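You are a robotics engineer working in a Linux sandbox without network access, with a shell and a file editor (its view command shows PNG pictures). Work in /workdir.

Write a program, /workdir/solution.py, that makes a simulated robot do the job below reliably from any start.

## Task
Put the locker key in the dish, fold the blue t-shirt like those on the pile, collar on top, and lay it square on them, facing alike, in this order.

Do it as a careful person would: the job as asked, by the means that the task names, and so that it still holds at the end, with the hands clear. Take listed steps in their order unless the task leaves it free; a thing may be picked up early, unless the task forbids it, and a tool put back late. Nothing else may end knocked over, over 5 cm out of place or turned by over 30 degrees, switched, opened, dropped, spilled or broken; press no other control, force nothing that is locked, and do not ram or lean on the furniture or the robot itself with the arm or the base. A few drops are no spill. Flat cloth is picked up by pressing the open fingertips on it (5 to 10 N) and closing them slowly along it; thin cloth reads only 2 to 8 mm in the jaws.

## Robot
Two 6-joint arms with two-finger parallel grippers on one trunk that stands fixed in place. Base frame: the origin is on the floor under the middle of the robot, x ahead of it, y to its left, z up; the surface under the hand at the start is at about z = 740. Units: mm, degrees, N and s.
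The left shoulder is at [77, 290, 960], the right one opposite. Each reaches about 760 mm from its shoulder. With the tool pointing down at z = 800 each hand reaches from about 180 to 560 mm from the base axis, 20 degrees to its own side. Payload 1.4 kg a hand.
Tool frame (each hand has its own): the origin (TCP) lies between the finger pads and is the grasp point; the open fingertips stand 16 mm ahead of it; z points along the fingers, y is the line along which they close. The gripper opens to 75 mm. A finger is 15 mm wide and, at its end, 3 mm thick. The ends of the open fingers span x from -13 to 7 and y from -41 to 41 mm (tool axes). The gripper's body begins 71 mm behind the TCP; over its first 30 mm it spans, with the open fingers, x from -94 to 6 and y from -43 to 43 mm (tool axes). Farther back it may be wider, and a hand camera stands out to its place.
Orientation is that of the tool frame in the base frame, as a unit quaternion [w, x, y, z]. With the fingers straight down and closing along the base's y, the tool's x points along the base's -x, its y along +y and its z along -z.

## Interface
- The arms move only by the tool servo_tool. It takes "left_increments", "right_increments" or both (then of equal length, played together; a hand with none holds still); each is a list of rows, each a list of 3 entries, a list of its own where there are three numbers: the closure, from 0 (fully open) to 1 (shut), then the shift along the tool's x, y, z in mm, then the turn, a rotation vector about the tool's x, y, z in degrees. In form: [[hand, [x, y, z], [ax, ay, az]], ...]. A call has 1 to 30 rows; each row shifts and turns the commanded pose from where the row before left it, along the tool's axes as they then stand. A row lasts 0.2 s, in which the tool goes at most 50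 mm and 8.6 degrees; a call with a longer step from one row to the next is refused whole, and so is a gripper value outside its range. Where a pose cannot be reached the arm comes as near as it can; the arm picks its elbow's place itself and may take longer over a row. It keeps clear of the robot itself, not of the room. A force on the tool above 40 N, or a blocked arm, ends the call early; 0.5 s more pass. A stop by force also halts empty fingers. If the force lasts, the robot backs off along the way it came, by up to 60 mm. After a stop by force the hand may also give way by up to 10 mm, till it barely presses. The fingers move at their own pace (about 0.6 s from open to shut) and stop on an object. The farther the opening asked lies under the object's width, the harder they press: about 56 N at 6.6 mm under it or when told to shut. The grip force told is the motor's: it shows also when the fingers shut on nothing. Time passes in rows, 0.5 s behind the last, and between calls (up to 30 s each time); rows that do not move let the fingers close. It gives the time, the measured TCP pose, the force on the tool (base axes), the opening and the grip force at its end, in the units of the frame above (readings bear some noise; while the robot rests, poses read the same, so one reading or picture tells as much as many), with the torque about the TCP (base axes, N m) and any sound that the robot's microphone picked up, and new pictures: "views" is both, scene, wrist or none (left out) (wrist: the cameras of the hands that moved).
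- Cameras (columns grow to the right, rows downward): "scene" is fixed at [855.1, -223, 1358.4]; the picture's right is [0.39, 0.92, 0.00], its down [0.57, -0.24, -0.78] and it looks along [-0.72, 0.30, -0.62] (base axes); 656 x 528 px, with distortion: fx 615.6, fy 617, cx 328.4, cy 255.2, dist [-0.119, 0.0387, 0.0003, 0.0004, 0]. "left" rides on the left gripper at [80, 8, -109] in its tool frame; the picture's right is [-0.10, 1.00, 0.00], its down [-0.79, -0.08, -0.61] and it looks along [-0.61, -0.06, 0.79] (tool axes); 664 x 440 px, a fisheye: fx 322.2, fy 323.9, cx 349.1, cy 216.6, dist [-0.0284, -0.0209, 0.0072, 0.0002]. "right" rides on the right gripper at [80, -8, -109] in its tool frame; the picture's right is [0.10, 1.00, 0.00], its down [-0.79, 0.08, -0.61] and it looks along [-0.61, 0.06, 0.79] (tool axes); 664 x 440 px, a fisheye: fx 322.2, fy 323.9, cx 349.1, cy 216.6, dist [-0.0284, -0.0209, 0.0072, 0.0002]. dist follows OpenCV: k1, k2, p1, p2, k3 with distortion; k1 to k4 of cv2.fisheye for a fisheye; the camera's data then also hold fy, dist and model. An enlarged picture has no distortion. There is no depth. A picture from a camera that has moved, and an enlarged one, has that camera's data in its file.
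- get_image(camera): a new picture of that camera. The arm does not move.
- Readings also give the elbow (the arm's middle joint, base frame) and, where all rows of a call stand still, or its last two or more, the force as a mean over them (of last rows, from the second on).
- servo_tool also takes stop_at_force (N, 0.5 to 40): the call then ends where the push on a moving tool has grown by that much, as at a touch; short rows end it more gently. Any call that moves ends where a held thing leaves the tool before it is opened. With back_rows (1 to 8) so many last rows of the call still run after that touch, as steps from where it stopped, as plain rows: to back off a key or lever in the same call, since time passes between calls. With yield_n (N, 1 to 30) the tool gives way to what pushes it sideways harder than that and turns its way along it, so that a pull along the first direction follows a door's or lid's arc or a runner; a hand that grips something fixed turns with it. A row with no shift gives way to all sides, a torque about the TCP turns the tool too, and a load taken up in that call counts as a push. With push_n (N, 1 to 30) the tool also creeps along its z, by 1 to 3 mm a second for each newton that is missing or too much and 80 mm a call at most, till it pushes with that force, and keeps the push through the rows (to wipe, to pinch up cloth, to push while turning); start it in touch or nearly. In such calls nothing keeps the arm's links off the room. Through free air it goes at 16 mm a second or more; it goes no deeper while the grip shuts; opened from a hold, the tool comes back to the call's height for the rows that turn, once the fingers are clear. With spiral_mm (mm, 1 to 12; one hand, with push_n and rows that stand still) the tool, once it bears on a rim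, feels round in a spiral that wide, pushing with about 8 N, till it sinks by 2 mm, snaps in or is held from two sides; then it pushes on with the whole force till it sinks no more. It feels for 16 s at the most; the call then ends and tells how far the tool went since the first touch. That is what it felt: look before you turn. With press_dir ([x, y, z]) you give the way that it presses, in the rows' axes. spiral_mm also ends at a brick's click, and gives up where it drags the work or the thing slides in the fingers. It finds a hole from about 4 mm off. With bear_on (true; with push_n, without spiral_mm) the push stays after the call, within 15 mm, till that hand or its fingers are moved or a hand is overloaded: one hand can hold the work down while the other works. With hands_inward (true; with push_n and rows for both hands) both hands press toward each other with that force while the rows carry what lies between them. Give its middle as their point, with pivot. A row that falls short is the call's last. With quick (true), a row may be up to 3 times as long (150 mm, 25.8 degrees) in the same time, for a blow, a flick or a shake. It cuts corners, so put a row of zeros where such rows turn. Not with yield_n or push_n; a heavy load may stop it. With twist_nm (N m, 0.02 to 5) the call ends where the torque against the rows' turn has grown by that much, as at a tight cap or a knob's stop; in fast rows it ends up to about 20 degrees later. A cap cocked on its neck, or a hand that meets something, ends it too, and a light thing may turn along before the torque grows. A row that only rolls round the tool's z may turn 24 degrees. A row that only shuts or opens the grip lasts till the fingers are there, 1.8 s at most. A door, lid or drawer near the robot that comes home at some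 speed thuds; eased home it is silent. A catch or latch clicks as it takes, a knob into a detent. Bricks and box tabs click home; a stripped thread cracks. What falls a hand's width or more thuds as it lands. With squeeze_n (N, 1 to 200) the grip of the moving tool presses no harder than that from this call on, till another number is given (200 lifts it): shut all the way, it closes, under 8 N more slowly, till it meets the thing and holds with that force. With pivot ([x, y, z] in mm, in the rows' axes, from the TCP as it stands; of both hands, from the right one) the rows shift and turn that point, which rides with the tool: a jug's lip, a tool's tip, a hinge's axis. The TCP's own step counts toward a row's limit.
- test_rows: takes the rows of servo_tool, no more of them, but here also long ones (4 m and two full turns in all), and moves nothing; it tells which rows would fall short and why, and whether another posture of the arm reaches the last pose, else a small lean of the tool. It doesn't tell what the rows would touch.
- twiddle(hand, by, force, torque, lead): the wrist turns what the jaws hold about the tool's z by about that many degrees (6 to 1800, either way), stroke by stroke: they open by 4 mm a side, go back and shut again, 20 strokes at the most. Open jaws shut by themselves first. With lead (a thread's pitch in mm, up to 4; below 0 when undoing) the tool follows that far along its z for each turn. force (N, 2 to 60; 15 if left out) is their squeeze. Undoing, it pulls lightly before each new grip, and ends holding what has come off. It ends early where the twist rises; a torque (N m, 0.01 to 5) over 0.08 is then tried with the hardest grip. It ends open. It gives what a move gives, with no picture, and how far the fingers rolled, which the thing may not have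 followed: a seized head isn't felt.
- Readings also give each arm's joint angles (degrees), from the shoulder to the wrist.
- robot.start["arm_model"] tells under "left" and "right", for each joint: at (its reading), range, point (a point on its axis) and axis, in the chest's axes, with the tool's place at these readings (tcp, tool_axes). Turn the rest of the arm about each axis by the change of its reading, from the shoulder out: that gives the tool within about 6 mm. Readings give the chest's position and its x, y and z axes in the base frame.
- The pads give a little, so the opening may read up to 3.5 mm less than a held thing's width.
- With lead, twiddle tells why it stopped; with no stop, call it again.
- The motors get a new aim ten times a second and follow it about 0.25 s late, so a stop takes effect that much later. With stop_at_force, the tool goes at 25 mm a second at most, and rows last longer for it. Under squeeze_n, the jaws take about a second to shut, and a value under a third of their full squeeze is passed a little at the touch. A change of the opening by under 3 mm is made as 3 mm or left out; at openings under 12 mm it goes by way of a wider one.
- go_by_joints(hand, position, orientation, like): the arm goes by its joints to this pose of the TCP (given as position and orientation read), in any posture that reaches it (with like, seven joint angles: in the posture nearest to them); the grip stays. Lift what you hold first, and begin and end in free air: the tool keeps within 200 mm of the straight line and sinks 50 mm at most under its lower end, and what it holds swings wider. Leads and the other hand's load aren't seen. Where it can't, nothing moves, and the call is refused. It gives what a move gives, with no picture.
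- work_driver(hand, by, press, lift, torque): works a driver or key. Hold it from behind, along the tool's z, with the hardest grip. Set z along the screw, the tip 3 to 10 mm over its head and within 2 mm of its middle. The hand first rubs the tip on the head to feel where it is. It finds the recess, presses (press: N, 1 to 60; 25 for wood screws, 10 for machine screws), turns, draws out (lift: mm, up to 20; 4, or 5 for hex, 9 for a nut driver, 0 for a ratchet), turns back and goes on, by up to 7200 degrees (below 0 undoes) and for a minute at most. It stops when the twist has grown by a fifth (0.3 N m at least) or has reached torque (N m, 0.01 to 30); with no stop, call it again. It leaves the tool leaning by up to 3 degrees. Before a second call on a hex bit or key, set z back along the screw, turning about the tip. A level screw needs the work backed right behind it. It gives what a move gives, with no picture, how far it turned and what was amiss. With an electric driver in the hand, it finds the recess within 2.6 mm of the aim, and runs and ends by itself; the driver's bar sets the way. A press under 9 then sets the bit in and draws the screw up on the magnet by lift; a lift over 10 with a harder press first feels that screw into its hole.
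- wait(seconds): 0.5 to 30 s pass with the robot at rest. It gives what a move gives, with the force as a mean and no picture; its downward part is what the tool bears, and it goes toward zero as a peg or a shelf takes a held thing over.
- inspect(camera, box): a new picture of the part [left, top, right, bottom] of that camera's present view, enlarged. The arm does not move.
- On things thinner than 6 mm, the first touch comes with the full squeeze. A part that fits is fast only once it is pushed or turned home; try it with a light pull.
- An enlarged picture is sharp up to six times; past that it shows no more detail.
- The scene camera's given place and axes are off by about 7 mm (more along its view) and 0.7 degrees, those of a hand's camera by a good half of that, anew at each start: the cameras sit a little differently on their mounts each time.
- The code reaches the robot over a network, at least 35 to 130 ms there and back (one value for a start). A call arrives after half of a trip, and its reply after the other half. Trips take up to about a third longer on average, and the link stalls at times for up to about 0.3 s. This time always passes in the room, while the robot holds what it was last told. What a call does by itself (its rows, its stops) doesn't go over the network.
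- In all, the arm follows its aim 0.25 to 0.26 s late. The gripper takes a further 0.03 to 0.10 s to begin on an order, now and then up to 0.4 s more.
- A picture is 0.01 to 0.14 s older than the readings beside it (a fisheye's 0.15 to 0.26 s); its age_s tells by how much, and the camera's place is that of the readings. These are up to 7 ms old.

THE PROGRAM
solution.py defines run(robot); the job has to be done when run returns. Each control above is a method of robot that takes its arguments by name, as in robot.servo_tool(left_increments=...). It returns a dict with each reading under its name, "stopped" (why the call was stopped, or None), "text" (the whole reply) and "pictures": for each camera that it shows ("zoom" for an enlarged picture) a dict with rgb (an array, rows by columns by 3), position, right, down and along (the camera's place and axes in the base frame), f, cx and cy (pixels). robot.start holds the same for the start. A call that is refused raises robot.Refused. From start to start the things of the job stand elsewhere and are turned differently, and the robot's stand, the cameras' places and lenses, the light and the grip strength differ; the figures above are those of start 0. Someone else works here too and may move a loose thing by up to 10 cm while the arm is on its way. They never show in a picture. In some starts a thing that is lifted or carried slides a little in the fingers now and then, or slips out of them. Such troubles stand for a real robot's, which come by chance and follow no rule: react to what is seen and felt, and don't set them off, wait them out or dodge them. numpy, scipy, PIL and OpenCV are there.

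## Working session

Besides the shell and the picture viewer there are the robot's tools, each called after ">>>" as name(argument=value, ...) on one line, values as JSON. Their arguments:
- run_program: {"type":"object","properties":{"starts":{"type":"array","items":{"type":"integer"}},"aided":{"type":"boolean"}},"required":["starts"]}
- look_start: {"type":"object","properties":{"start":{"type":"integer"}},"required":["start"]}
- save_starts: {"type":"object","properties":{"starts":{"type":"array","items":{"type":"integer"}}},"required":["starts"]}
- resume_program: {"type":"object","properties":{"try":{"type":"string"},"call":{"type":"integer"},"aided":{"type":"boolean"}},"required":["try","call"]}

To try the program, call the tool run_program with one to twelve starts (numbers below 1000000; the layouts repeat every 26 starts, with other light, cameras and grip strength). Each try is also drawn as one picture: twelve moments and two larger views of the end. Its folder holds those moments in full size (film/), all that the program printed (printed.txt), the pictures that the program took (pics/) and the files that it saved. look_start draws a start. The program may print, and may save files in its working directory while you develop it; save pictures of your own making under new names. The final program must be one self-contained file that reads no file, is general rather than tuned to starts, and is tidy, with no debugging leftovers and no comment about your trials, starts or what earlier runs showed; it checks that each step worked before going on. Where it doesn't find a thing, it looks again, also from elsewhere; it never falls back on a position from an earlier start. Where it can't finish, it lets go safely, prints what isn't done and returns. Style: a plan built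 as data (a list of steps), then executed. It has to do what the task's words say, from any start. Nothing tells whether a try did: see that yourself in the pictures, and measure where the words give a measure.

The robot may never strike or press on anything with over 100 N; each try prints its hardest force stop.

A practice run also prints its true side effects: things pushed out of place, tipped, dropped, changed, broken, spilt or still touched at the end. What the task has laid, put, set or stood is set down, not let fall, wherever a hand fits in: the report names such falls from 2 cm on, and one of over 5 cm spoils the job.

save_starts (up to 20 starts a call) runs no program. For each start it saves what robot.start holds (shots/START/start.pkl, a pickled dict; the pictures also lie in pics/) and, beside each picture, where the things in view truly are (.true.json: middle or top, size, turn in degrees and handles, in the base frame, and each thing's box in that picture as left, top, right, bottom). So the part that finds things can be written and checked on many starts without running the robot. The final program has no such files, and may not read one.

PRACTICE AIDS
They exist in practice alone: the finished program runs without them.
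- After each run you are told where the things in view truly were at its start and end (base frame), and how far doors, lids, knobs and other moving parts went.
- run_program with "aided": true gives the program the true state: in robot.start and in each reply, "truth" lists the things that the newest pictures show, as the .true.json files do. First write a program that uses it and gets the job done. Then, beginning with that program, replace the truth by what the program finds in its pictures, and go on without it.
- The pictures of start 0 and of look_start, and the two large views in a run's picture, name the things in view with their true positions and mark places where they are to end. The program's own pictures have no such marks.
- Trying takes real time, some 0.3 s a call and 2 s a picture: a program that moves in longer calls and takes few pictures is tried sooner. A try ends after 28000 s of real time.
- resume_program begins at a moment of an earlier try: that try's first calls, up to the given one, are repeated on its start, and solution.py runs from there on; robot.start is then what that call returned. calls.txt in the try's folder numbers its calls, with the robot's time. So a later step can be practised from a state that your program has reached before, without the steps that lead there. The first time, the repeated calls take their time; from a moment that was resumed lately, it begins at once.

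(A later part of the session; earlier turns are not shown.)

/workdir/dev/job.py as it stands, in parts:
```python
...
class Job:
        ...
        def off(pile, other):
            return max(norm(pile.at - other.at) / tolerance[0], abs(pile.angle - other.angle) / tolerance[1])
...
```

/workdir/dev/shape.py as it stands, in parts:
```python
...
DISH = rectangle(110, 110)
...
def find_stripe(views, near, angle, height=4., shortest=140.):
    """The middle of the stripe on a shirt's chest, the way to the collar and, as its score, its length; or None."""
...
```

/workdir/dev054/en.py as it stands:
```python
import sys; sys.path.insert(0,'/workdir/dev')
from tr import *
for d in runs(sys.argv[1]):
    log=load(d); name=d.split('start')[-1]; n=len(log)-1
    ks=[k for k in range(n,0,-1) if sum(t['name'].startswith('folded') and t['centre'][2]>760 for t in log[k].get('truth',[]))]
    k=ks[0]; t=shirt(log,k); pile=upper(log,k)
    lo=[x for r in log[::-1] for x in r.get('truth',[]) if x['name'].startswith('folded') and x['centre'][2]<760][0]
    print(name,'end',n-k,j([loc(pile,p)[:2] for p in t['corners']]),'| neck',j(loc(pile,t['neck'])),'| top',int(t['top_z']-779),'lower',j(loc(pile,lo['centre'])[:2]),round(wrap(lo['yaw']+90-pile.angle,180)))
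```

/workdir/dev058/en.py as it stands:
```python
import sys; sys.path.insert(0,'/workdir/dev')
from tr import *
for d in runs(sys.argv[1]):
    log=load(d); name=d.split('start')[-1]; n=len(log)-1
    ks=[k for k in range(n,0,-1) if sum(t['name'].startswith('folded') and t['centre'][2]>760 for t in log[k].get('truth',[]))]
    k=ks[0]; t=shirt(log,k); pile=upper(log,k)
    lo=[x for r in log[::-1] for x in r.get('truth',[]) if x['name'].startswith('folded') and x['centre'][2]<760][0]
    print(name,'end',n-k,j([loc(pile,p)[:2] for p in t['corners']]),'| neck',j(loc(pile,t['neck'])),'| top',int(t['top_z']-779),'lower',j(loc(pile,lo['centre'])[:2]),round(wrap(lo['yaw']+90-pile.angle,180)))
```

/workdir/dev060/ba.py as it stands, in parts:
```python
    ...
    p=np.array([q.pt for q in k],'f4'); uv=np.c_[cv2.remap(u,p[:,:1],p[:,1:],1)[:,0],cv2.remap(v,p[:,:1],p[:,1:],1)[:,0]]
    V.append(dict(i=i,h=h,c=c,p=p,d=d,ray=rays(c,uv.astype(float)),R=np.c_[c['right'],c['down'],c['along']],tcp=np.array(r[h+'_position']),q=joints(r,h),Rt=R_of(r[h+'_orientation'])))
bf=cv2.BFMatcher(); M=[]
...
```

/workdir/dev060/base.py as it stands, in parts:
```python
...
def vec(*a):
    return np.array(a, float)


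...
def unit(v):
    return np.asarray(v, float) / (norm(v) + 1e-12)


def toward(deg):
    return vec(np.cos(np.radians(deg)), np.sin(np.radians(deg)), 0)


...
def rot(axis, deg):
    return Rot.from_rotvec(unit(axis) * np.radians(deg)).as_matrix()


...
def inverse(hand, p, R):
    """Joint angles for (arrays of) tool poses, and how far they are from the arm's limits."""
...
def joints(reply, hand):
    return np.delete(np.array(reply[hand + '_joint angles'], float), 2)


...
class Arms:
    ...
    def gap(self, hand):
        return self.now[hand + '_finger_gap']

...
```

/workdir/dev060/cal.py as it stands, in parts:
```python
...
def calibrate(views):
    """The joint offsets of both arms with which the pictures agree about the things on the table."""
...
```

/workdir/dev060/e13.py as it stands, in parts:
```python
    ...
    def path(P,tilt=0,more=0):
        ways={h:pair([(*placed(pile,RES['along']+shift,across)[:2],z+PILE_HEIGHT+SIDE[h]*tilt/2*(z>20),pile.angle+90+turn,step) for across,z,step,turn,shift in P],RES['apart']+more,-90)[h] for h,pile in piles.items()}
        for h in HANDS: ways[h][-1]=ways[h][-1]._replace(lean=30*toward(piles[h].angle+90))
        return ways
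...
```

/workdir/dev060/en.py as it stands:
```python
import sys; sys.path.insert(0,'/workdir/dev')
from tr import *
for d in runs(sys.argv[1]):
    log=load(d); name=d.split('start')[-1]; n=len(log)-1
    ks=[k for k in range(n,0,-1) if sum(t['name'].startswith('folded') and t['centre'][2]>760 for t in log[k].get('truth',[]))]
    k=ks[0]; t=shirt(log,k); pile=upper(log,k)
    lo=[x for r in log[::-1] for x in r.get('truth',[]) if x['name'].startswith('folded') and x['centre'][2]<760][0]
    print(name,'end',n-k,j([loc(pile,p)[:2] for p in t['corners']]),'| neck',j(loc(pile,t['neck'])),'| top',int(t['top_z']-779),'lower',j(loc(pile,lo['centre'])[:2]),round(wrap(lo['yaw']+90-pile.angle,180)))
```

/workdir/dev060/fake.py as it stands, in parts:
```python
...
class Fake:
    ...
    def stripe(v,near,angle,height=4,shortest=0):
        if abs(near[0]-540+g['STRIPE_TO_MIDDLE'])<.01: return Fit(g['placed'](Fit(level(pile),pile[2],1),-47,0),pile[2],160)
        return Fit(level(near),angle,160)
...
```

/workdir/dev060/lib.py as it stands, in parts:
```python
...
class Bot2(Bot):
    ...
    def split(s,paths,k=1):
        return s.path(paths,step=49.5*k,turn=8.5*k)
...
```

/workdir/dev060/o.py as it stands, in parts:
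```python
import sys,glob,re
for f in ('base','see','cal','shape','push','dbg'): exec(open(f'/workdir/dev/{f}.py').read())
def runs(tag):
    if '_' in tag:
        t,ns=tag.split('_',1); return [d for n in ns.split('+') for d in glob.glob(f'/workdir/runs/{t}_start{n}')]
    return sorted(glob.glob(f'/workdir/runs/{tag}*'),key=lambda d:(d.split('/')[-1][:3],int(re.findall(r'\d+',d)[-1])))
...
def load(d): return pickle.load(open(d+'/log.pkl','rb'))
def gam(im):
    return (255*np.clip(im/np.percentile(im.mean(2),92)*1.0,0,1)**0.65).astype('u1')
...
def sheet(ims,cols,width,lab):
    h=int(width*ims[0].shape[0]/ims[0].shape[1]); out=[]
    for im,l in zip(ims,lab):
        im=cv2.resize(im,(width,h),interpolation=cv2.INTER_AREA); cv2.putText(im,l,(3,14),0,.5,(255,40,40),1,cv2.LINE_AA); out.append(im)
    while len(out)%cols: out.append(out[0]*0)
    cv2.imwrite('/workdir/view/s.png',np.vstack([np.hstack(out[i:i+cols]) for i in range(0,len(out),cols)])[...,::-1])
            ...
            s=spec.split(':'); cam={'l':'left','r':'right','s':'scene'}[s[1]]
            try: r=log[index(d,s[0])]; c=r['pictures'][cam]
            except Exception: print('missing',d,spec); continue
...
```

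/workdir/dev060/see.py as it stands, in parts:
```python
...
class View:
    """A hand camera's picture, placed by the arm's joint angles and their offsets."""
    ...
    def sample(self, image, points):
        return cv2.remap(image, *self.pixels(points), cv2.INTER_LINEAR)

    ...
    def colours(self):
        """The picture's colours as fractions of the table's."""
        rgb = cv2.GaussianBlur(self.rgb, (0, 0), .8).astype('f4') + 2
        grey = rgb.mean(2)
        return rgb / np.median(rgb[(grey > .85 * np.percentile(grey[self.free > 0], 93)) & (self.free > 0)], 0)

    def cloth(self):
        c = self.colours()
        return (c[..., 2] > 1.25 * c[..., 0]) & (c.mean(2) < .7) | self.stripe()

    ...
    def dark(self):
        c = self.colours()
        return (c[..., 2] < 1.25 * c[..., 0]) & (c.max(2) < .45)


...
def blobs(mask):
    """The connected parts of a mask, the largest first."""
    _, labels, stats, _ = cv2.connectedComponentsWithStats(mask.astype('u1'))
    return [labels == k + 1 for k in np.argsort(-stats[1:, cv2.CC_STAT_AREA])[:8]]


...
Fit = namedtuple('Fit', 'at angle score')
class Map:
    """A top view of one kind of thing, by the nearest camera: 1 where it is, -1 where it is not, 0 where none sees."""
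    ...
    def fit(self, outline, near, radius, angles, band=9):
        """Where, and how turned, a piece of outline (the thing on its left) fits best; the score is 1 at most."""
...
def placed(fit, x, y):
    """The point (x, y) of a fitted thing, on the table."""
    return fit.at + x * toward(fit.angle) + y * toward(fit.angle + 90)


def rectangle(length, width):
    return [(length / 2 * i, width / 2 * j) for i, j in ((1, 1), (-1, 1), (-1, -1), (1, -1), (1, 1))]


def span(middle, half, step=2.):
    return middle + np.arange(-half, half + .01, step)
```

View /workdir/view/s.png

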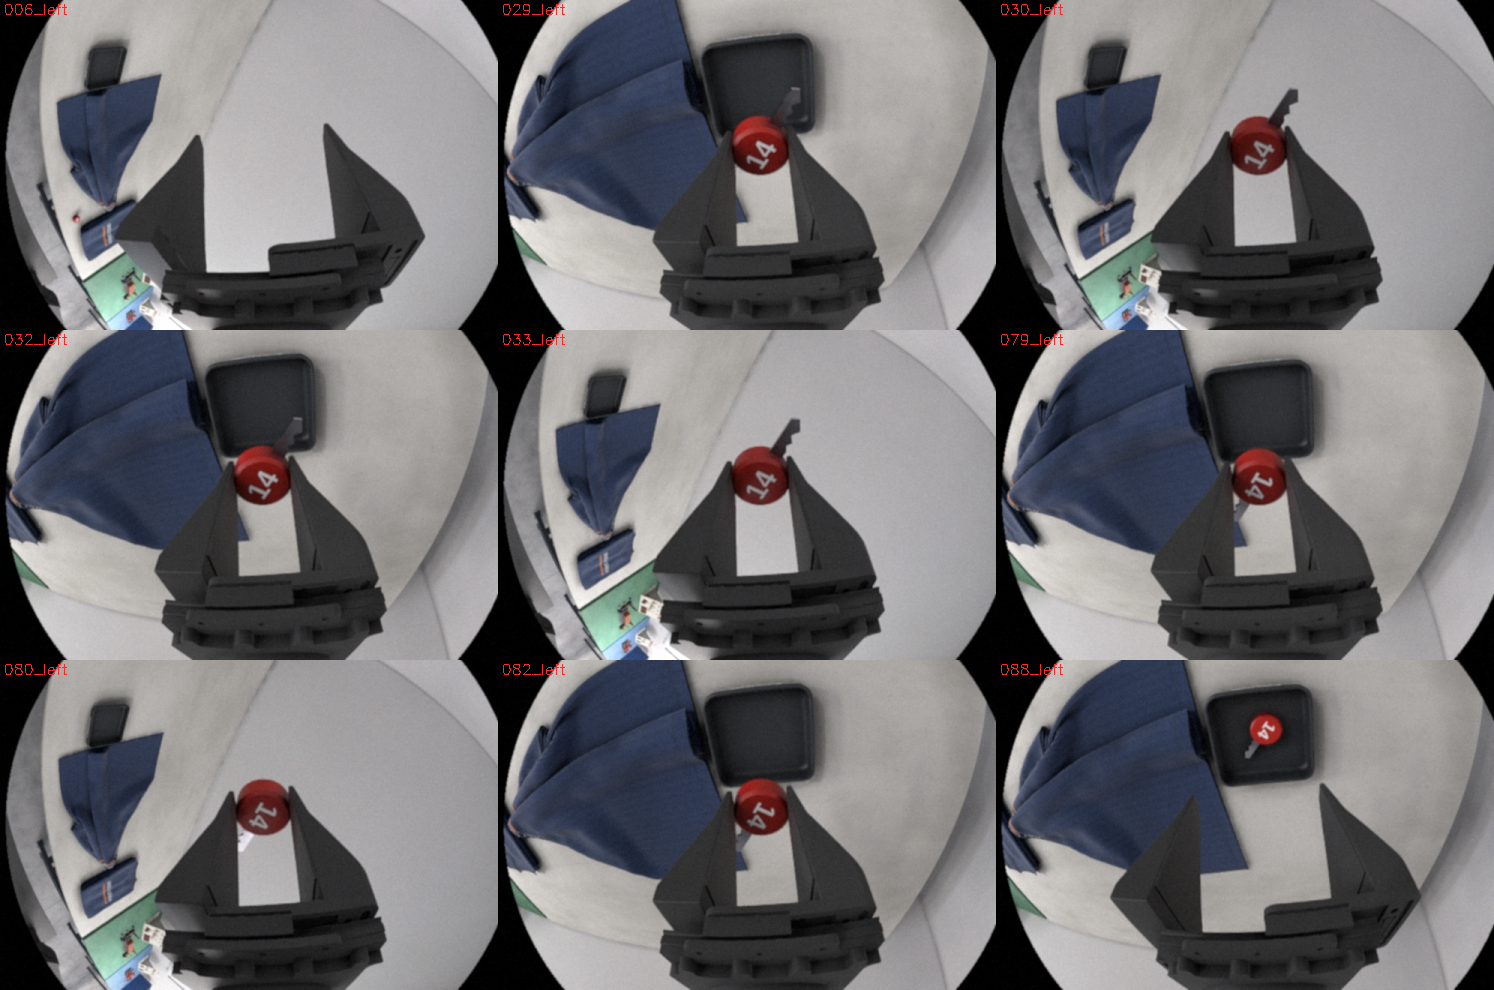

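```bash
cd /workdir; cat > dev/un.py <<'E'
import sys,json,os; sys.path.insert(0,'/workdir/dev')
from o import *
CAM={'left':(vec(80,8,-109),np.c_[[-.10,1,0],[-.79,-.08,-.61],[-.61,-.06,.79]]),'right':(vec(80,-8,-109),np.c_[[.10,1,0],[-.79,.08,-.61],[-.61,.06,.79]])}
def reply(d,name,gap=75.):
    h=name.split('_')[1]; c=json.load(open(f'{d}/pics/{name}.json')); c['rgb']=cv2.imread(f'{d}/pics/{name}.png')[...,::-1].copy()
    A=np.c_[c['right'],c['down'],c['along']]; u,_,v=np.linalg.svd(A@CAM[h][1].T); R=u@v
    p=np.array(c['position'])-R@CAM[h][0]; q=inverse(h,p,R)[0]
    return {'pictures':{h:c},h+'_joint angles':np.insert(q,2,0),h+'_finger_gap':gap,'tip':p+12*R[:,2]}
def names(d,h=''): return sorted(os.path.basename(f)[:-4] for f in glob.glob(f'{d}/pics/*{h}.png') if 'scene' not in f)
def offsets(d):
    f=d+'/off.pkl'
    if not os.path.exists(f): pickle.dump(calibrate([View(reply(d,n),n.split('_')[1]) for n in names(d)[:8]]),open(f,'wb'))
    return pickle.load(open(f,'rb'))
def view(d,n,gap=75.): h=n.split('_')[1]; return View(reply(d,n,gap),h,offsets(d)[h])
E
cat > /tmp/dd.py <<'E'
import sys; sys.path.insert(0,'/workdir/dev')
from un import *
d='/workdir/runs/060_start1357'; ims=[]
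for n,g in (('029_left',32),('032_left',32),('079_left',32),('082_left',32),('088_left',75),('095_left',75)):
    w=view(d,n,g); f=Map([w],View.dark,23.).fit(DISH,vec(470,252,0),130,span(0,45,3)); print(n,f)
    im=gam(w.rgb); im[w.dark()&(w.free>0)]=(0,255,0); ims.append(im)
    c=w.colours()[60:120,310:370].reshape(-1,3); print(np.median(c,0)*100)
sheet(ims,3,498,['']*6)
E
python3 /tmp/dd.py
```

```text
029_left Fit(at=array([460., 254., 740.]), angle=0.0, score=0.4024204611778259)
[25.7 26.6 29.1]
032_left Fit(at=array([460., 250., 740.]), angle=0.0, score=0.43455439805984497)
[26.3 27.8 29.7]
079_left Fit(at=array([460., 252., 740.]), angle=0.0, score=0.4061123728752136)
[26.1 27.1 29.1]
082_left Fit(at=array([460., 250., 740.]), angle=0.0, score=0.45491504669189453)
[26.  27.1 29. ]
088_left Fit(at=array([460., 248., 740.]), angle=0.0, score=0.6285398006439209)
[22.4 21.6 22.5]
095_left Fit(at=array([570., 366., 740.]), angle=-9.0, score=0.13763761520385742)
[20.6 19.4 19.6]
```

View /workdir/view/s.png

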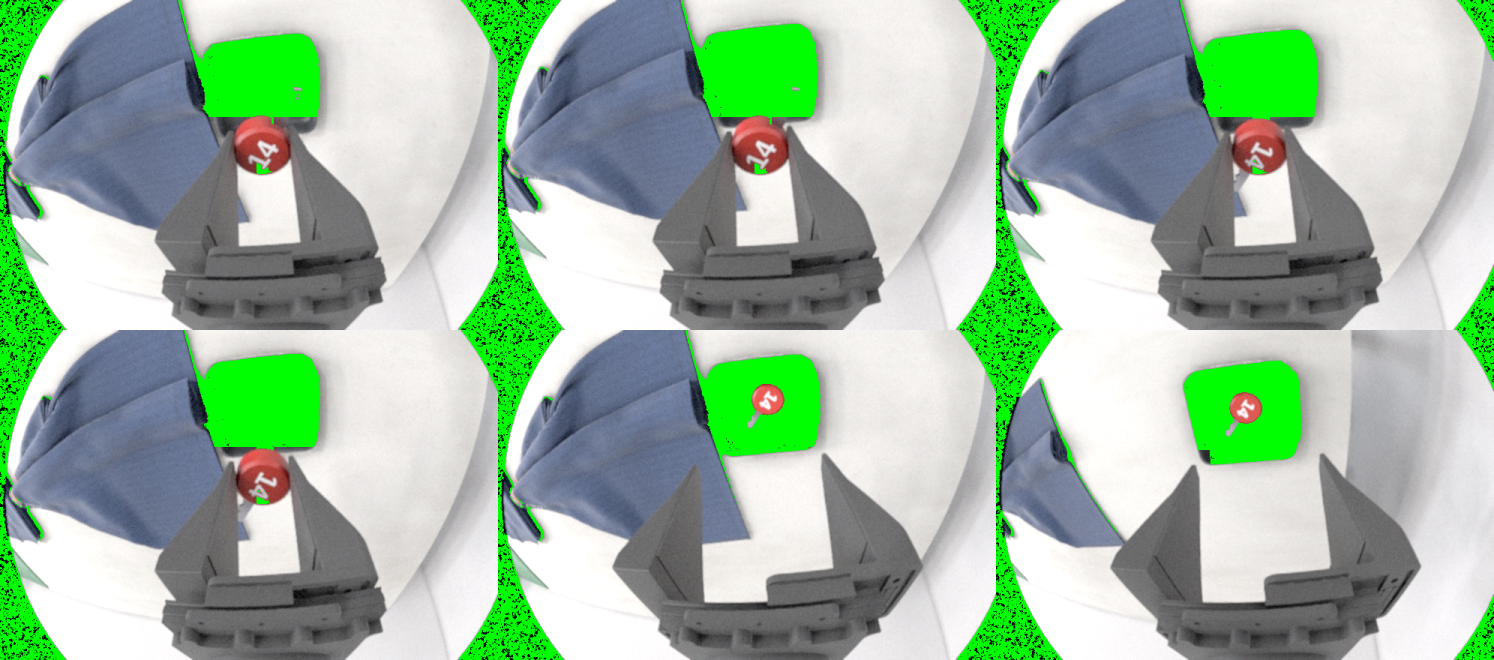

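```bash
cd /workdir; cat > dev/judge.py <<'E'
import sys; sys.path.insert(0,'/workdir/dev')
from un import *
def frame(w,fit,z,half=(240,200)):
    x,y=np.meshgrid(np.arange(half[0],-half[0],-1.),np.arange(half[1],-half[1],-1.),indexing='ij')
    return fit.at+x[...,None]*toward(fit.angle)+y[...,None]*toward(fit.angle+90)+z*Z
def edges(w,fit,z):
    m=w.sample(w.cloth().astype('f4'),frame(w,fit,z))>.5
    m=cv2.morphologyEx(m.astype('u1'),cv2.MORPH_CLOSE,np.ones((25,25)))
    m=blobs(cv2.morphologyEx(m,cv2.MORPH_OPEN,np.ones((3,3))))[0]; i,k=np.nonzero(m); x,y=240-i,200-k
    return np.array([x.min(),y.min(),x.max(),y.max()])
A=[];B=[];lab=[]
for d in runs(sys.argv[1]):
    N=names(d); R=[n for n in N if 'right' in n]; tips={n:reply(d,n)['tip'] for n in N}
    over=[n for n in R if tips[n][2]>1290 and abs(tips[n][0]-345)<30]
    lay=[n for n in N if 'left' in n and tips[n][1]<-100 and tips[n][2]<850 and n[:3]>over[1][:3]][-1]
    before=[n for n in over if n[:3]<lay[:3]][-1]; after=[n for n in over if n[:3]>lay[:3]]
    w0,w1,w2=view(d,before),view(d,after[0]),view(d,after[-1])
    s=find_stripe([w0],vec(480,-310,740),-62,39); pile=Fit(placed(s,47,0),s.angle,1)
    s1=find_stripe([w1],s.at,s.angle,66); s2=max((find_stripe([w2],vec(470,y,740),0,66,60) or Fit(0,0,0) for y in (-400,-550)),key=lambda f:f.score)
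    lab_=Fit((pile.at-s1.at)@rot(Z,s1.angle),pile.angle-s1.angle,1); p2=Fit(placed(s2,*lab_.at[:2]),s2.angle+lab_.angle,1)
    e0=edges(w0,pile,30); e1=edges(w1,pile,30); e2=edges(w1,pile,56)
    print(d[-4:],'pile',e0,'laid',e1,'at56',e2,'stripe',((s1.at-s.at)@rot(Z,s.angle))[:2].round(),round(s1.angle-s.angle,1))
    for w,f,L in ((w1,pile,A),(w2,p2,B)):
        im=w.sample(gam(w.rgb),frame(w,f,58)); cv2.rectangle(im,(200-136,240-176),(200+136,240+176),(0,255,0),1); L.append(im)
    lab.append(d[-4:])
sheet(A,6,280,lab); os.rename('/workdir/view/s.png','/workdir/view/s1.png'); sheet(B,6,280,lab)
a,b=cv2.imread('/workdir/view/s1.png'),cv2.imread('/workdir/view/s.png'); cv2.imwrite('/workdir/view/s.png',np.vstack([a,b]))
E
time python3 dev/judge.py 060
```

```text
1352 pile [-239 -142  166  200] laid [-174 -161  183  148] at56 [-185 -158  156  138] stripe [ 4. -6.] -4.8
1353 pile [-239 -170  163  200] laid [-175 -165  186  155] at56 [-186 -161  158  145] stripe [ 7. -2.] 2.1
1354 pile [-239 -144  168  200] laid [-175 -155  208  158] at56 [-187 -151  180  148] stripe [ 5. -2.] 4.7
1355 pile [-239 -143  167  200] laid [-174 -155  189  163] at56 [-185 -153  161  150] stripe [  8. -12.] -0.1
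1356 pile [-239 -155  179  200] laid [-181 -155  211  155] at56 [-192 -153  183  143] stripe [16. -9.] 5.4
1357 pile [-239 -145  171  200] laid [-179 -150  211  162] at56 [-190 -148  182  150] stripe [22. -2.] -10.1
1358 pile [-239 -143  169  200] laid [-177 -150  190  166] at56 [-188 -147  162  155] stripe [-0. -3.] 1.2
1359 pile [-239 -141  166  200] laid [-179 -156  197  161] at56 [-189 -154  170  148] stripe [12. -6.] -2.9
1360 pile [-239 -142  168  200] laid [-177 -151  191  154] at56 [-188 -147  163  144] stripe [10. -6.] -1.1
1361 pile [-239 -199  170  200] laid [-188 -175  190  155] at56 [-199 -172  162  144] stripe [4. 6.] 2.9
1362 pile [-239 -147  172  200] laid [-177 -156  203  169] at56 [-188 -153  175  157] stripe [ -3. -10.] -4.8
1363 pile [-239 -141  166  200] laid [-176 -155  202  165] at56 [-188 -152  173  153] stripe [ 11. -11.] -7.9
real	0m19.819s
user	0m18.984s
sys	0m2.402s
```

View /workdir/view/s.png

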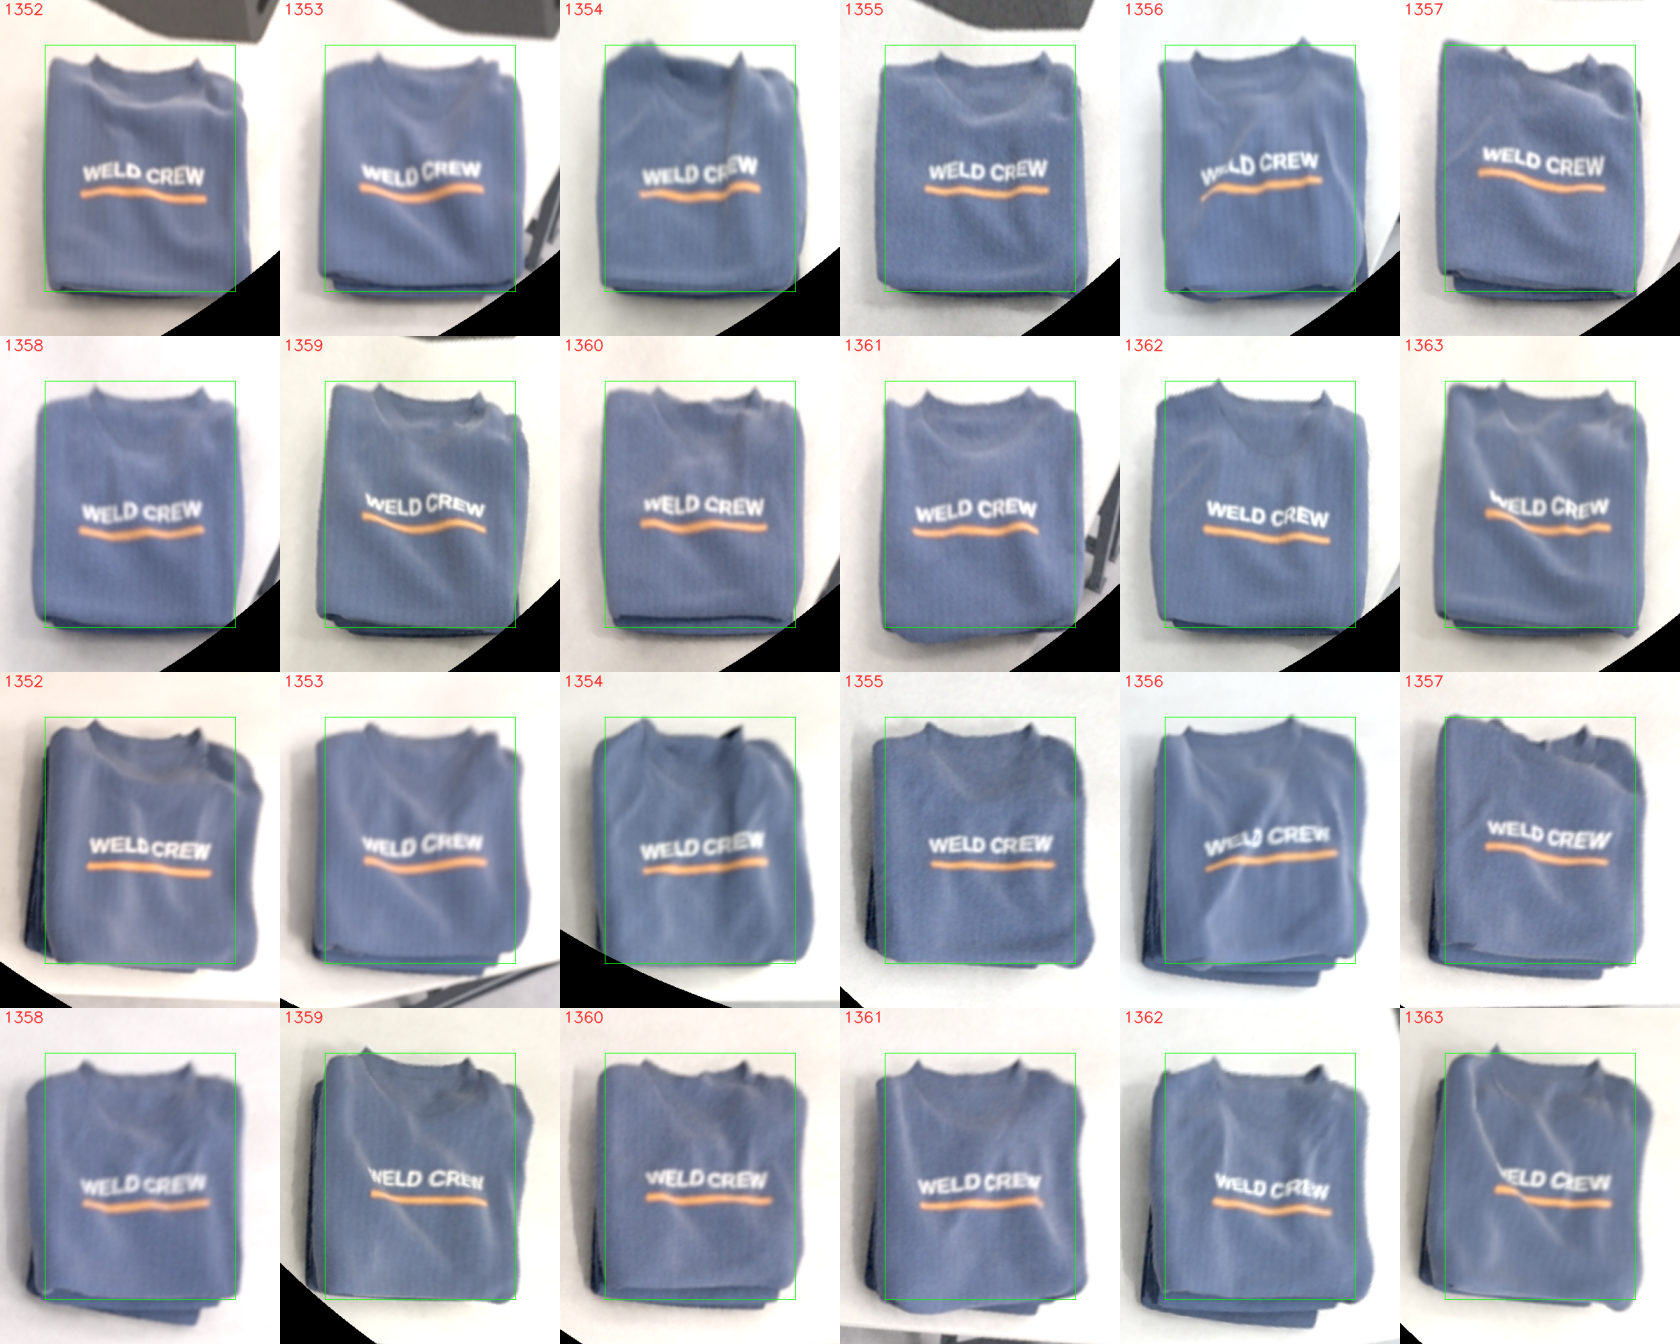

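```bash
cd /workdir; python3 dev/tr.py 057 f | grep 'laid '; python3 dev/en.py 057; python3 dev/tr.py 059 m; python3 dev/judge.py 059; python3 dev/tr.py 059 f | grep 'laid ' | cut -c1-80
```

```text
1289 laid -162,122 -186,-134 140,-146 172,126 | neck 173,-14,41 | top 40 hem 148,98
1290 laid -205,119 -185,-144 140,-142 155,109 | neck 161,-1,41 | top 37 hem 63,87
1291 laid -159,136 -182,-142 150,-144 157,138 | neck 170,-11,41 | top 40 hem 138,106
1292 laid -170,143 -190,-129 151,-128 150,134 | neck 170,-6,42 | top 41 hem 144,107
1293 laid -202,153 -187,-154 142,-134 127,146 | neck 149,0,42 | top 40 hem 75,87
1294 laid -172,122 -180,-131 123,-140 154,122 | neck 163,-3,43 | top 45 hem 133,96
1295 laid -185,117 -174,-165 148,-133 151,131 | neck 164,-1,41 | top 47 hem 55,71
1296 laid -174,120 -185,-139 140,-140 155,137 | neck 156,-8,41 | top 43 hem 119,88
1297 laid -151,139 -165,-133 141,-141 168,130 | neck 174,-11,41 | top 42 hem 155,109
1298 laid -175,150 -174,-140 140,-137 151,145 | neck 170,8,41 | top 44 hem 108,106
1299 laid -178,142 -182,-139 140,-147 138,142 | neck 165,-26,41 | top 45 hem 122,102
1313 laid -192,122 -179,-127 140,-145 150,127 | neck 159,0,41 | top 61 hem 66,72
1289 end 14 170,127 -163,121 -186,-133 142,-144 | neck 174,-11,41 | top 39 lower 7,-4 -2
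1290 end 14 152,105 -208,111 -184,-154 142,-146 | neck 157,-3,41 | top 35 lower 12,1 -4
1291 end 13 -157,131 -171,-147 154,-151 159,142 | neck 176,-7,41 | top 41 lower 11,-7 -4
1292 end 13 150,140 -170,141 -183,-132 159,-122 | neck 174,0,41 | top 39 lower 13,-5 -5
1293 end 13 122,150 -207,148 -182,-161 144,-132 | neck 148,4,42 | top 41 lower 10,-6 -6
1294 end 13 157,126 -169,120 -172,-131 159,-109 | neck 168,2,42 | top 43 lower 10,-10 -6
1295 end 13 -188,113 -181,-164 147,-138 147,130 | neck 161,-3,41 | top 47 lower 2,-6 0
1296 end 13 -176,120 -182,-139 137,-147 154,139 | neck 160,-5,41 | top 42 lower -1,-4 -3
1297 end 13 177,132 -144,137 -154,-136 152,-140 | neck 183,-9,40 | top 42 lower 2,-7 -5
1298 end 13 -172,147 -170,-143 145,-134 151,147 | neck 171,10,41 | top 41 lower 7,-12 -2
1299 end 13 -176,137 -177,-143 145,-149 141,139 | neck 167,-28,41 | top 44 lower 0,-2 -2
1313 end 13 150,132 -193,117 -170,-131 149,-143 | neck 163,6,41 | top 61 lower 8,-7 -4
1340 mark [-56, -17] 0.6
1341 mark [-61, -11] -1.1
1342 mark [-60, -14] -0.9
1343 mark [-63, 2] -0.1
1344 mark [-57, -10] -0.7
1345 mark [-62, -11] -0.4
1346 mark [-58, 16] -0.5
1347 mark [-69, -10] -0.3
1348 mark [-64, -12] 0.0
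1349 mark [-62, -5] 1.5
1350 mark [-69, -14] -0.3
1351 mark [-55, 2] 0.9
1340 laid -162,147 -183,-129 148,-151 152,131 | neck 175,-7,41 | top 37 hem 138,
1341 laid -175,142 -187,-127 182,-96 143,148 | neck 168,-16,41 | top 43 hem 121,
1342 laid -180,130 -187,-152 148,-127 171,142 | neck 149,2,42 | top 43 hem 94,64
1343 laid -158,139 -169,-127 148,-133 177,129 | neck 151,-8,46 | top 43 hem 174,
1344 laid -161,142 -165,-148 144,-151 176,127 | neck 179,-11,41 | top 47 hem 128
1345 laid -168,132 -180,-153 142,-138 145,140 | neck 155,-8,41 | top 45 hem 135,
1346 laid -154,140 -172,-143 134,-146 162,132 | neck 160,-12,41 | top 40 hem 159
1347 laid -163,135 -179,-128 133,-153 165,139 | neck 166,-11,41 | top 44 hem 121
1348 laid -172,118 -183,-126 135,-144 150,123 | neck 170,-15,41 | top 45 hem 66,
1349 laid -173,136 -189,-132 138,-138 144,132 | neck 167,-3,41 | top 50 hem 132,
1350 laid -169,144 -179,-127 132,-138 157,137 | neck 159,6,41 | top 49 hem 149,6
1351 laid -194,129 -179,-154 132,-144 128,140 | neck 150,2,41 | top 45 hem 65,84Traceback (most recent call last):
  File "/workdir/dev/judge.py", line 13, in <module>
    N=names(d); R=[n for n in N if 'right' in n]; tips={n:reply(d,n)['tip'] for n in N}
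                                                          ~~~~~^^^^^
  File "/workdir/dev/un.py", line 6, in reply
    A=np.c_[c['right'],c['down'],c['along']]; u,_,v=np.linalg.svd(A@CAM[h][1].T); R=u@v
                                                                    ~~~^^^
KeyError: 'zoom'
```

```bash
cd /workdir; sed -i "s/if 'scene' not in f)/if 'scene' not in f and 'zoom' not in f)/" dev/un.py; cat > /tmp/cl.py <<'E'
import sys; sys.path.insert(0,'/workdir/dev')
from un import *
ims=[];lab=[]
for d in runs(sys.argv[1]):
    fs=sorted(glob.glob(d+'/film/*.png'))
    N=names(d); R=[n for n in N if 'right' in n]; tips={n:reply(d,n)['tip'] for n in N}
    over=[n for n in R if tips[n][2]>1290 and abs(tips[n][0]-345)<30]
    lay=[n for n in N if 'left' in n and tips[n][1]<-100 and tips[n][2]<850 and n[:3]>over[1][:3]]
    after=[n for n in over if n[:3]>lay[-1][:3]]
    ims.append(gam(view(d,lay[-1]).rgb)); lab.append(d[-4:])
    for n in after[0],after[-1]:
        w=view(d,n); m=blobs(cv2.dilate((w.stripe()&(w.free>0)).astype('u1'),np.ones((5,5))))
        s=max((find_stripe([w],vec(470,y,740),0,66,60) or Fit(0,0,0) for y in (-350,-550)),key=lambda f:f.score)
        c=placed(s,47,0)+60*Z; z=unit(c-w.at); x=unit(np.cross(z,Z)); y=np.cross(z,x)
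        U,V=np.meshgrid(np.linspace(-290,290,664),np.linspace(-192,192,440)); ims.append(w.sample(gam(w.rgb),c+U[...,None]*x+V[...,None]*y)); lab.append(n)
sheet(ims,3,500,lab)
E
python3 /tmp/cl.py 060_1354+1356+1357+1363
```

```text
(no output)
```

View /workdir/view/s.png

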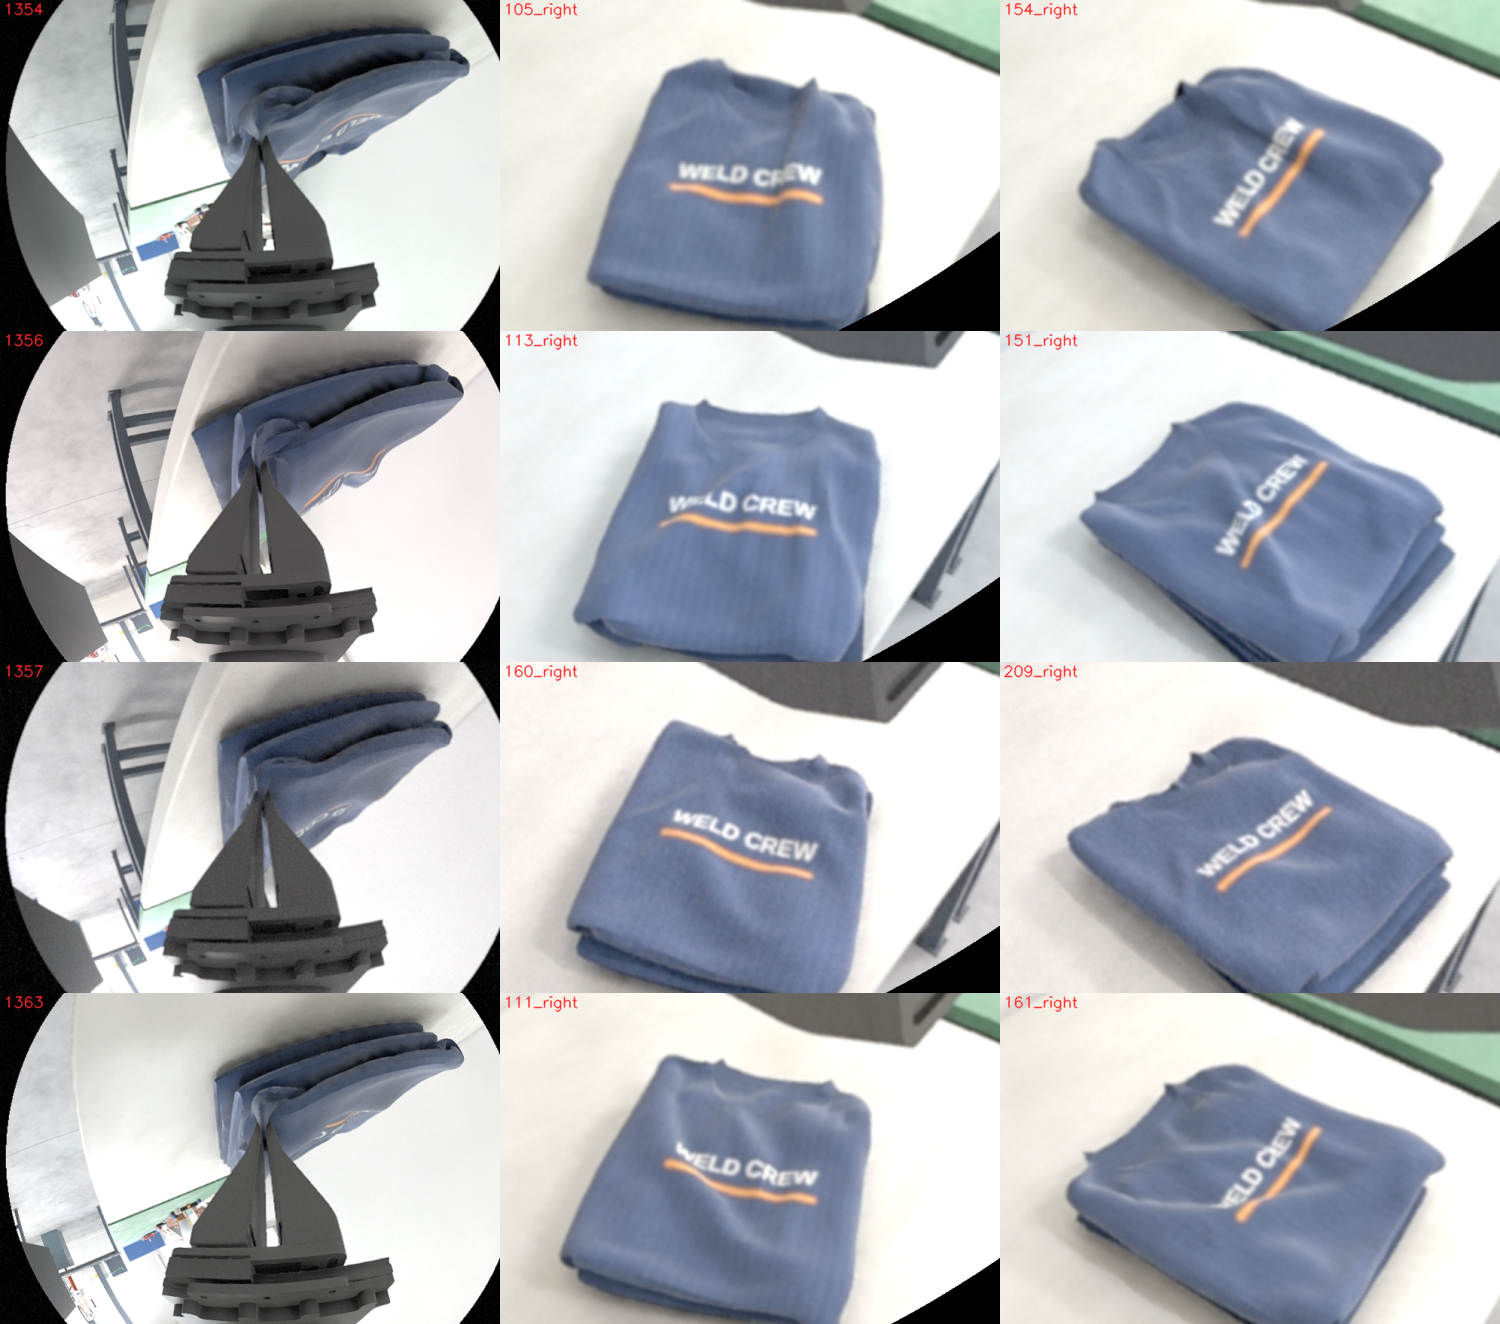

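```bash
cd /workdir; for f in e13 e14 e15 e16 e17; do echo "## $f"; cat dev/$f.py | cut -c1-170 | head -32; done; echo; cat dev/mkres2.py dev/res.py | cut -c1-200; ls runs | sed 's/_start.*//' | uniq -c | tail -32 | tr '\n' ' '
```

```text
## e13

V={}
def vary(): pass
def run(robot):
    j=Job(robot); a=j.arms
    a.offsets={h:np.array(v) for h,v in RES['off'].items()}
    for h in HANDS:
        a.take_up(h); p,R=(np.array(v) for v in RES['cmd'][h]); R=Rot.from_matrix(R).as_matrix(); a.command[h]=(p,R)
        p,R=forward(h,inverse(h,p,R)[0]+a.offsets[h])[:2]; a.way[h]=a.way[h]._replace(tip=p+TIP*R[:,2])
    piles={h:Fit(level(v),RES['ang'],1) for h,v in RES['piles'].items()}
    c=robot.get_image(camera='scene')['pictures']['scene']; A=np.c_[c['right'],c['down'],c['along']]
    def shot(tag,top):
        P=np.array([placed(piles['left'],x,y)+z*Z for x in (-210,190) for y in (-170,170) for z in (0,top)]); d=(P-c['position'])@A
        q=d[:,:2]/d[:,2:]*c['f']+[c['cx'],c['cy']]; m=(q.min(0)+q.max(0))/2; r=np.ptp(q,axis=0).max()/2
        box=np.clip(np.r_[m-r,m+r],0,[c['rgb'].shape[1],c['rgb'].shape[0]]*2).astype(int).tolist()
        r=robot.inspect(camera='scene',box=box); r={**a.now,**r}; a.now=r; note(a); dbg('shot',tag)
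    def path(P,tilt=0,more=0):
        ways={h:pair([(*placed(pile,RES['along']+shift,across)[:2],z+PILE_HEIGHT+SIDE[h]*tilt/2*(z>20),pile.angle+90+turn,step) for across,z,step,turn,shift in P],RES['ap
        for h in HANDS: ways[h][-1]=ways[h][-1]._replace(lean=30*toward(piles[h].angle+90))
        return ways
    try:
        for k,(tag,P,tilt,more) in enumerate(EXP):
            w=path(P,tilt,more)
            j.carry(**{h:v[:3] for h,v in w.items()})
            if k in WATCH:
                for i in range(3,len(P)-1):
                    j.carry(**{h:v[i] for h,v in w.items()}); shot('%s.%d'%(tag,i),P[i][1]*.6)
                j.carry(**{h:v[-1] for h,v in w.items()})
            else: j.carry(**{h:v[3:] for h,v in w.items()})
            shot(tag,70)
            if k<len(EXP)-1: j.carry(**{h:[v._replace(step=45) for v in v] for h,v in path([(-20,230,45,-4,10),(40,350,45,-4,10),(-85,534,45,-6,20),(-85,535,45,-6,20)]).i
    finally: save(a)
## e14

V={}
def vary(): pass
def setup(robot):
    j=Job(robot); a=j.arms
    a.offsets={h:np.array(v) for h,v in RES['off'].items()}
    for h in HANDS:
        a.take_up(h); p,R=(np.array(v) for v in RES['cmd'][h]); R=Rot.from_matrix(R).as_matrix(); a.command[h]=(p,R)
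        p,R=forward(h,inverse(h,p,R)[0]+a.offsets[h])[:2]; a.way[h]=a.way[h]._replace(tip=p+TIP*R[:,2])
    c=robot.get_image(camera='scene')['pictures']['scene']; A=np.c_[c['right'],c['down'],c['along']]
    def shot(tag,P):
        d=(np.array(P)-c['position'])@A
        q=d[:,:2]/d[:,2:]*c['f']+[c['cx'],c['cy']]; m=(q.min(0)+q.max(0))/2; r=np.ptp(q,axis=0).max()/2
        m=np.clip(m,r,np.array(c['rgb'].shape[1::-1])-r)
        box=np.clip(np.r_[m-r,m+r],0,[c['rgb'].shape[1],c['rgb'].shape[0]]*2).astype(int).tolist()
        r=robot.inspect(camera='scene',box=box); r={**a.now,**r}; a.now=r; note(a); dbg('shot',tag)
    return j,a,shot
def run(robot):
    j,a,shot=setup(robot); self=j
    piles={h:Fit(level(v),RES['ang'],1) for h,v in RES['piles'].items()}
    chest,neck=(Fit(level(RES[k]),RES['angle'],1) for k in ('chest','neck')); back,front=RES['back'],RES['front']
    def hang(tag):
        shot(tag,[a.tip(h)+d for h in HANDS for d in (vec(60,60,40),vec(-60,-60,40))]+[level(a.tip(h))+vec(0,80,0) for h in HANDS])
    try:
        ahead = min(165, front - 22, STRIPE_TO_HEM - 2 * back - 28)
        rear, fore = placed(chest, 18 - back, -REAR_INSET), placed(neck, ahead - STRIPE_TO_NECK, -FORE_INSET)
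        roll = chest.angle
        grasps = self.take((dict(left=Way(rear, roll - a, .25, lean * toward(roll - a)),
                                 right=upright('right', fore, roll + b, .25))
                            for a, b in ((0, 0), (12, 0), (15, 12), (24, 20), (32, 28), (42, 36))
                            for lean in (14, 25, 36)), 8.)
        apart = norm(fore - rear) + 6
## e15

V={}
def vary(): pass
def setup(robot):
    j=Job(robot); a=j.arms
    a.offsets={h:np.array(v) for h,v in RES['off'].items()}
    for h in HANDS:
        a.take_up(h); p,R=(np.array(v) for v in RES['cmd'][h]); R=Rot.from_matrix(R).as_matrix(); a.command[h]=(p,R)
        p,R=forward(h,inverse(h,p,R)[0]+a.offsets[h])[:2]; a.way[h]=a.way[h]._replace(tip=p+TIP*R[:,2])
    c=robot.get_image(camera='scene')['pictures']['scene']; A=np.c_[c['right'],c['down'],c['along']]
    def shot(tag,P):
        d=(np.array(P)-c['position'])@A
        q=d[:,:2]/d[:,2:]*c['f']+[c['cx'],c['cy']]; m=(q.min(0)+q.max(0))/2; r=np.ptp(q,axis=0).max()/2
        m=np.clip(m,r,np.array(c['rgb'].shape[1::-1])-r)
        box=np.clip(np.r_[m-r,m+r],0,[c['rgb'].shape[1],c['rgb'].shape[0]]*2).astype(int).tolist()
        r=robot.inspect(camera='scene',box=box); r={**a.now,**r}; a.now=r; note(a); dbg('shot',tag)
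    return j,a,shot
def run(robot):
    j,a,shot=setup(robot); self=j
    piles={h:Fit(level(v),RES['ang'],1) for h,v in RES['piles'].items()}
    chest,neck=(Fit(level(RES[k]),RES['angle'],1) for k in ('chest','neck')); back,front=RES['back'],RES['front']
    def hang(tag):
        shot(tag,[a.tip(h)+d for h in HANDS for d in (vec(60,60,40),vec(-60,-60,40))]+[level(a.tip(h))+vec(0,80,0) for h in HANDS])
    E=dict(inset=18,leans=(14,25,36),more=6,tilt=0,saw=0,turn=1,shift=1); E.update(EXP)
    try:
        ahead = min(165, front - 22, STRIPE_TO_HEM - 2 * back - 28)
        rear, fore = placed(chest, E['inset'] - back, -REAR_INSET), placed(neck, ahead - STRIPE_TO_NECK, -FORE_INSET)
        roll = chest.angle
        grasps = self.take((dict(left=Way(rear, roll - a, .25, lean * toward(roll - a)),
                                 right=upright('right', fore, roll + b, .25))
                            for a, b in ((0, 0), (12, 0), (15, 12), (24, 20), (32, 28), (42, 36))
                            for lean in E['leans']), 8.)
## e16

V={'ease':.6}
def vary(): pass
def zoom(job): pass
def nums(l): return [float(x) for x in re.findall(r'-?\d+\.?\d*(?:e-?\d+)?',re.sub(r'np\.float\d+','',l))]
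class Replay:
    def __init__(s,robot,log,n0,n1): s.r,s.log,s.n,s.n1=robot,log,n0,n1; s.start=log[n0]; s.Refused=robot.Refused
    def servo_tool(s,**k):
        if s.n<s.n1:
            s.n+=1; return dict(s.log[s.n])
        return s.r.servo_tool(**k)
    def test_rows(s,**k):
        return s.r.test_rows(**k) if s.n>=s.n1 else {'text':''}
    def __getattr__(s,k): return getattr(s.r,k)
def restore(robot,src,upto):
    log=pickle.load(open('/workdir/runs/%s/log.pkl'%src,'rb')); D={}; step=None
    for l in open('/workdir/runs/%s/dbg.txt'%src):
        if l[0]=='#': n=int(l[1:].split()[0])
        if l.startswith('=='):
            step=l.split()[1]
            if step=='fold_onto_pile': n0=n
        if l.startswith('survey'): front=nums(l)[0]
        if step=='fold_onto_pile':
            if l.startswith('pile') and 'pile' not in D: D['pile']=nums(l)
            if l.startswith('gaps'): D['gaps']=n
            if l.startswith('close'): D['close']=n
    job=Job(Replay(robot,log,n0,D[upto])); a=job.arms; a.offsets=log[-1]['offsets']; job.front=front
    for h in HANDS: a.take_up(h)
    a.command=dict(log[n0]['cmd']); p=D['pile']; job.pile=Fit(vec(*p[:3]),p[3],1.)
    job.half=Fit(vec(max(331,front+40),LANE,TABLE),-5.,1.)
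    return job
K=[0]
## e17
def run(robot):
    global PULL,LAYING,PINCH_INSET
    V.update(OPT)
    job=restore(robot,V.get('src','038_start1260'),V.get('upto','close'))
    PINCH_INSET=V.get('inset',10); PULL=V.get('pull',4.5); LAYING=V.get('lay',LAYING)
    carry=job.carry; n=[0]
    def staged(**ways):
        n[0]+=1
        if n[0]==3:
            for i in range(V.get('stages',0)):
                carry(**{h:w[:1] for h,w in ways.items()}); snap(job); ways={h:w[1:] for h,w in ways.items()}
        carry(**ways)
        if n[0]==1: dbg('leans',[round(norm(w.lean)) for w in job.arms.way.values()])
        if n[0]==2: snap(job); dbg('leans',[round(norm(w.lean)) for w in job.arms.way.values()])
    job.carry=staged
    job.fold_onto_pile(); job.arms.move(left=CORNERS['left']); final(job)

import sys; sys.path.insert(0,'/workdir/dev')
from tr import *
def info(d):
    log=load(d); L=open(d+'/dbg.txt').read().split('\n'); n=0; sights=[]
    for l in L:
        if l[:1]=='#': n=int(l[1:].split()[0])
        if l.startswith('mark'): m=nums(l)
        if l.startswith('sight'): sights.append(nums(l))
        if l.startswith('close'): c=nums(l)
        if l.startswith('reach'): back,front,angle=nums(l); g=n
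    ang=np.mean([m[3]]+[s[3] for s in sights])
    piles={h:(s[0]+47*np.cos(np.radians(ang)),s[1]+47*np.sin(np.radians(ang))) for h,s in zip(('right','left'),sights)}
    r=log[g]; off=r['offsets']
    call=[l.split()[0] for l in open(d+'/calls.txt') if abs(float(l.split()[1])-r['t'])<.06][0]
    f=upper(log,index(d,'mark'))
    return dict(call=int(call),ang=float(ang),piles={h:[float(x) for x in v] for h,v in piles.items()},chest=c[:2],neck=c[5:7],back=back,front=front,angle=angle,off={h:v.round(3).tolist() for h,v in o
       cmd={h:[r['cmd'][h][0].round(2).tolist(),r['cmd'][h][1].round(5).tolist()] for h in HANDS},true=[*f.at.round(1).tolist(),float(f.angle)],cam=loc(f,log[0]['pictures']['scene']['position']))
if __name__=='__main__':
    for d in runs(sys.argv[1]):
        i=info(d)
        if len(sys.argv)>2: open('/workdir/dev/res.py','w').write('\nRES=%r\n'%i)
        print(d[-3:],i['call'],i['cam'])

RES={'call': 65, 'ang': -64.31649324864976, 'piles': {'right': [501.3697850185989, -363.05648543370967], 'left': [499.2697850185989, -348.95648543370976]}, 'chest': [465.3, 106.8], 'neck': [680.0, 100
      1 029       1 030       1 031       1 032       1 033       1 034      12 035      12 036      12 037      12 038       1 039       1 040       1 041       1 042       1 043       1 044       1 045       1 046      12 047       1 048       1 049       1 050      12 051      12 052      12 053      12 054      12 055      12 056      12 057      12 058      12 059      12 060 
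```

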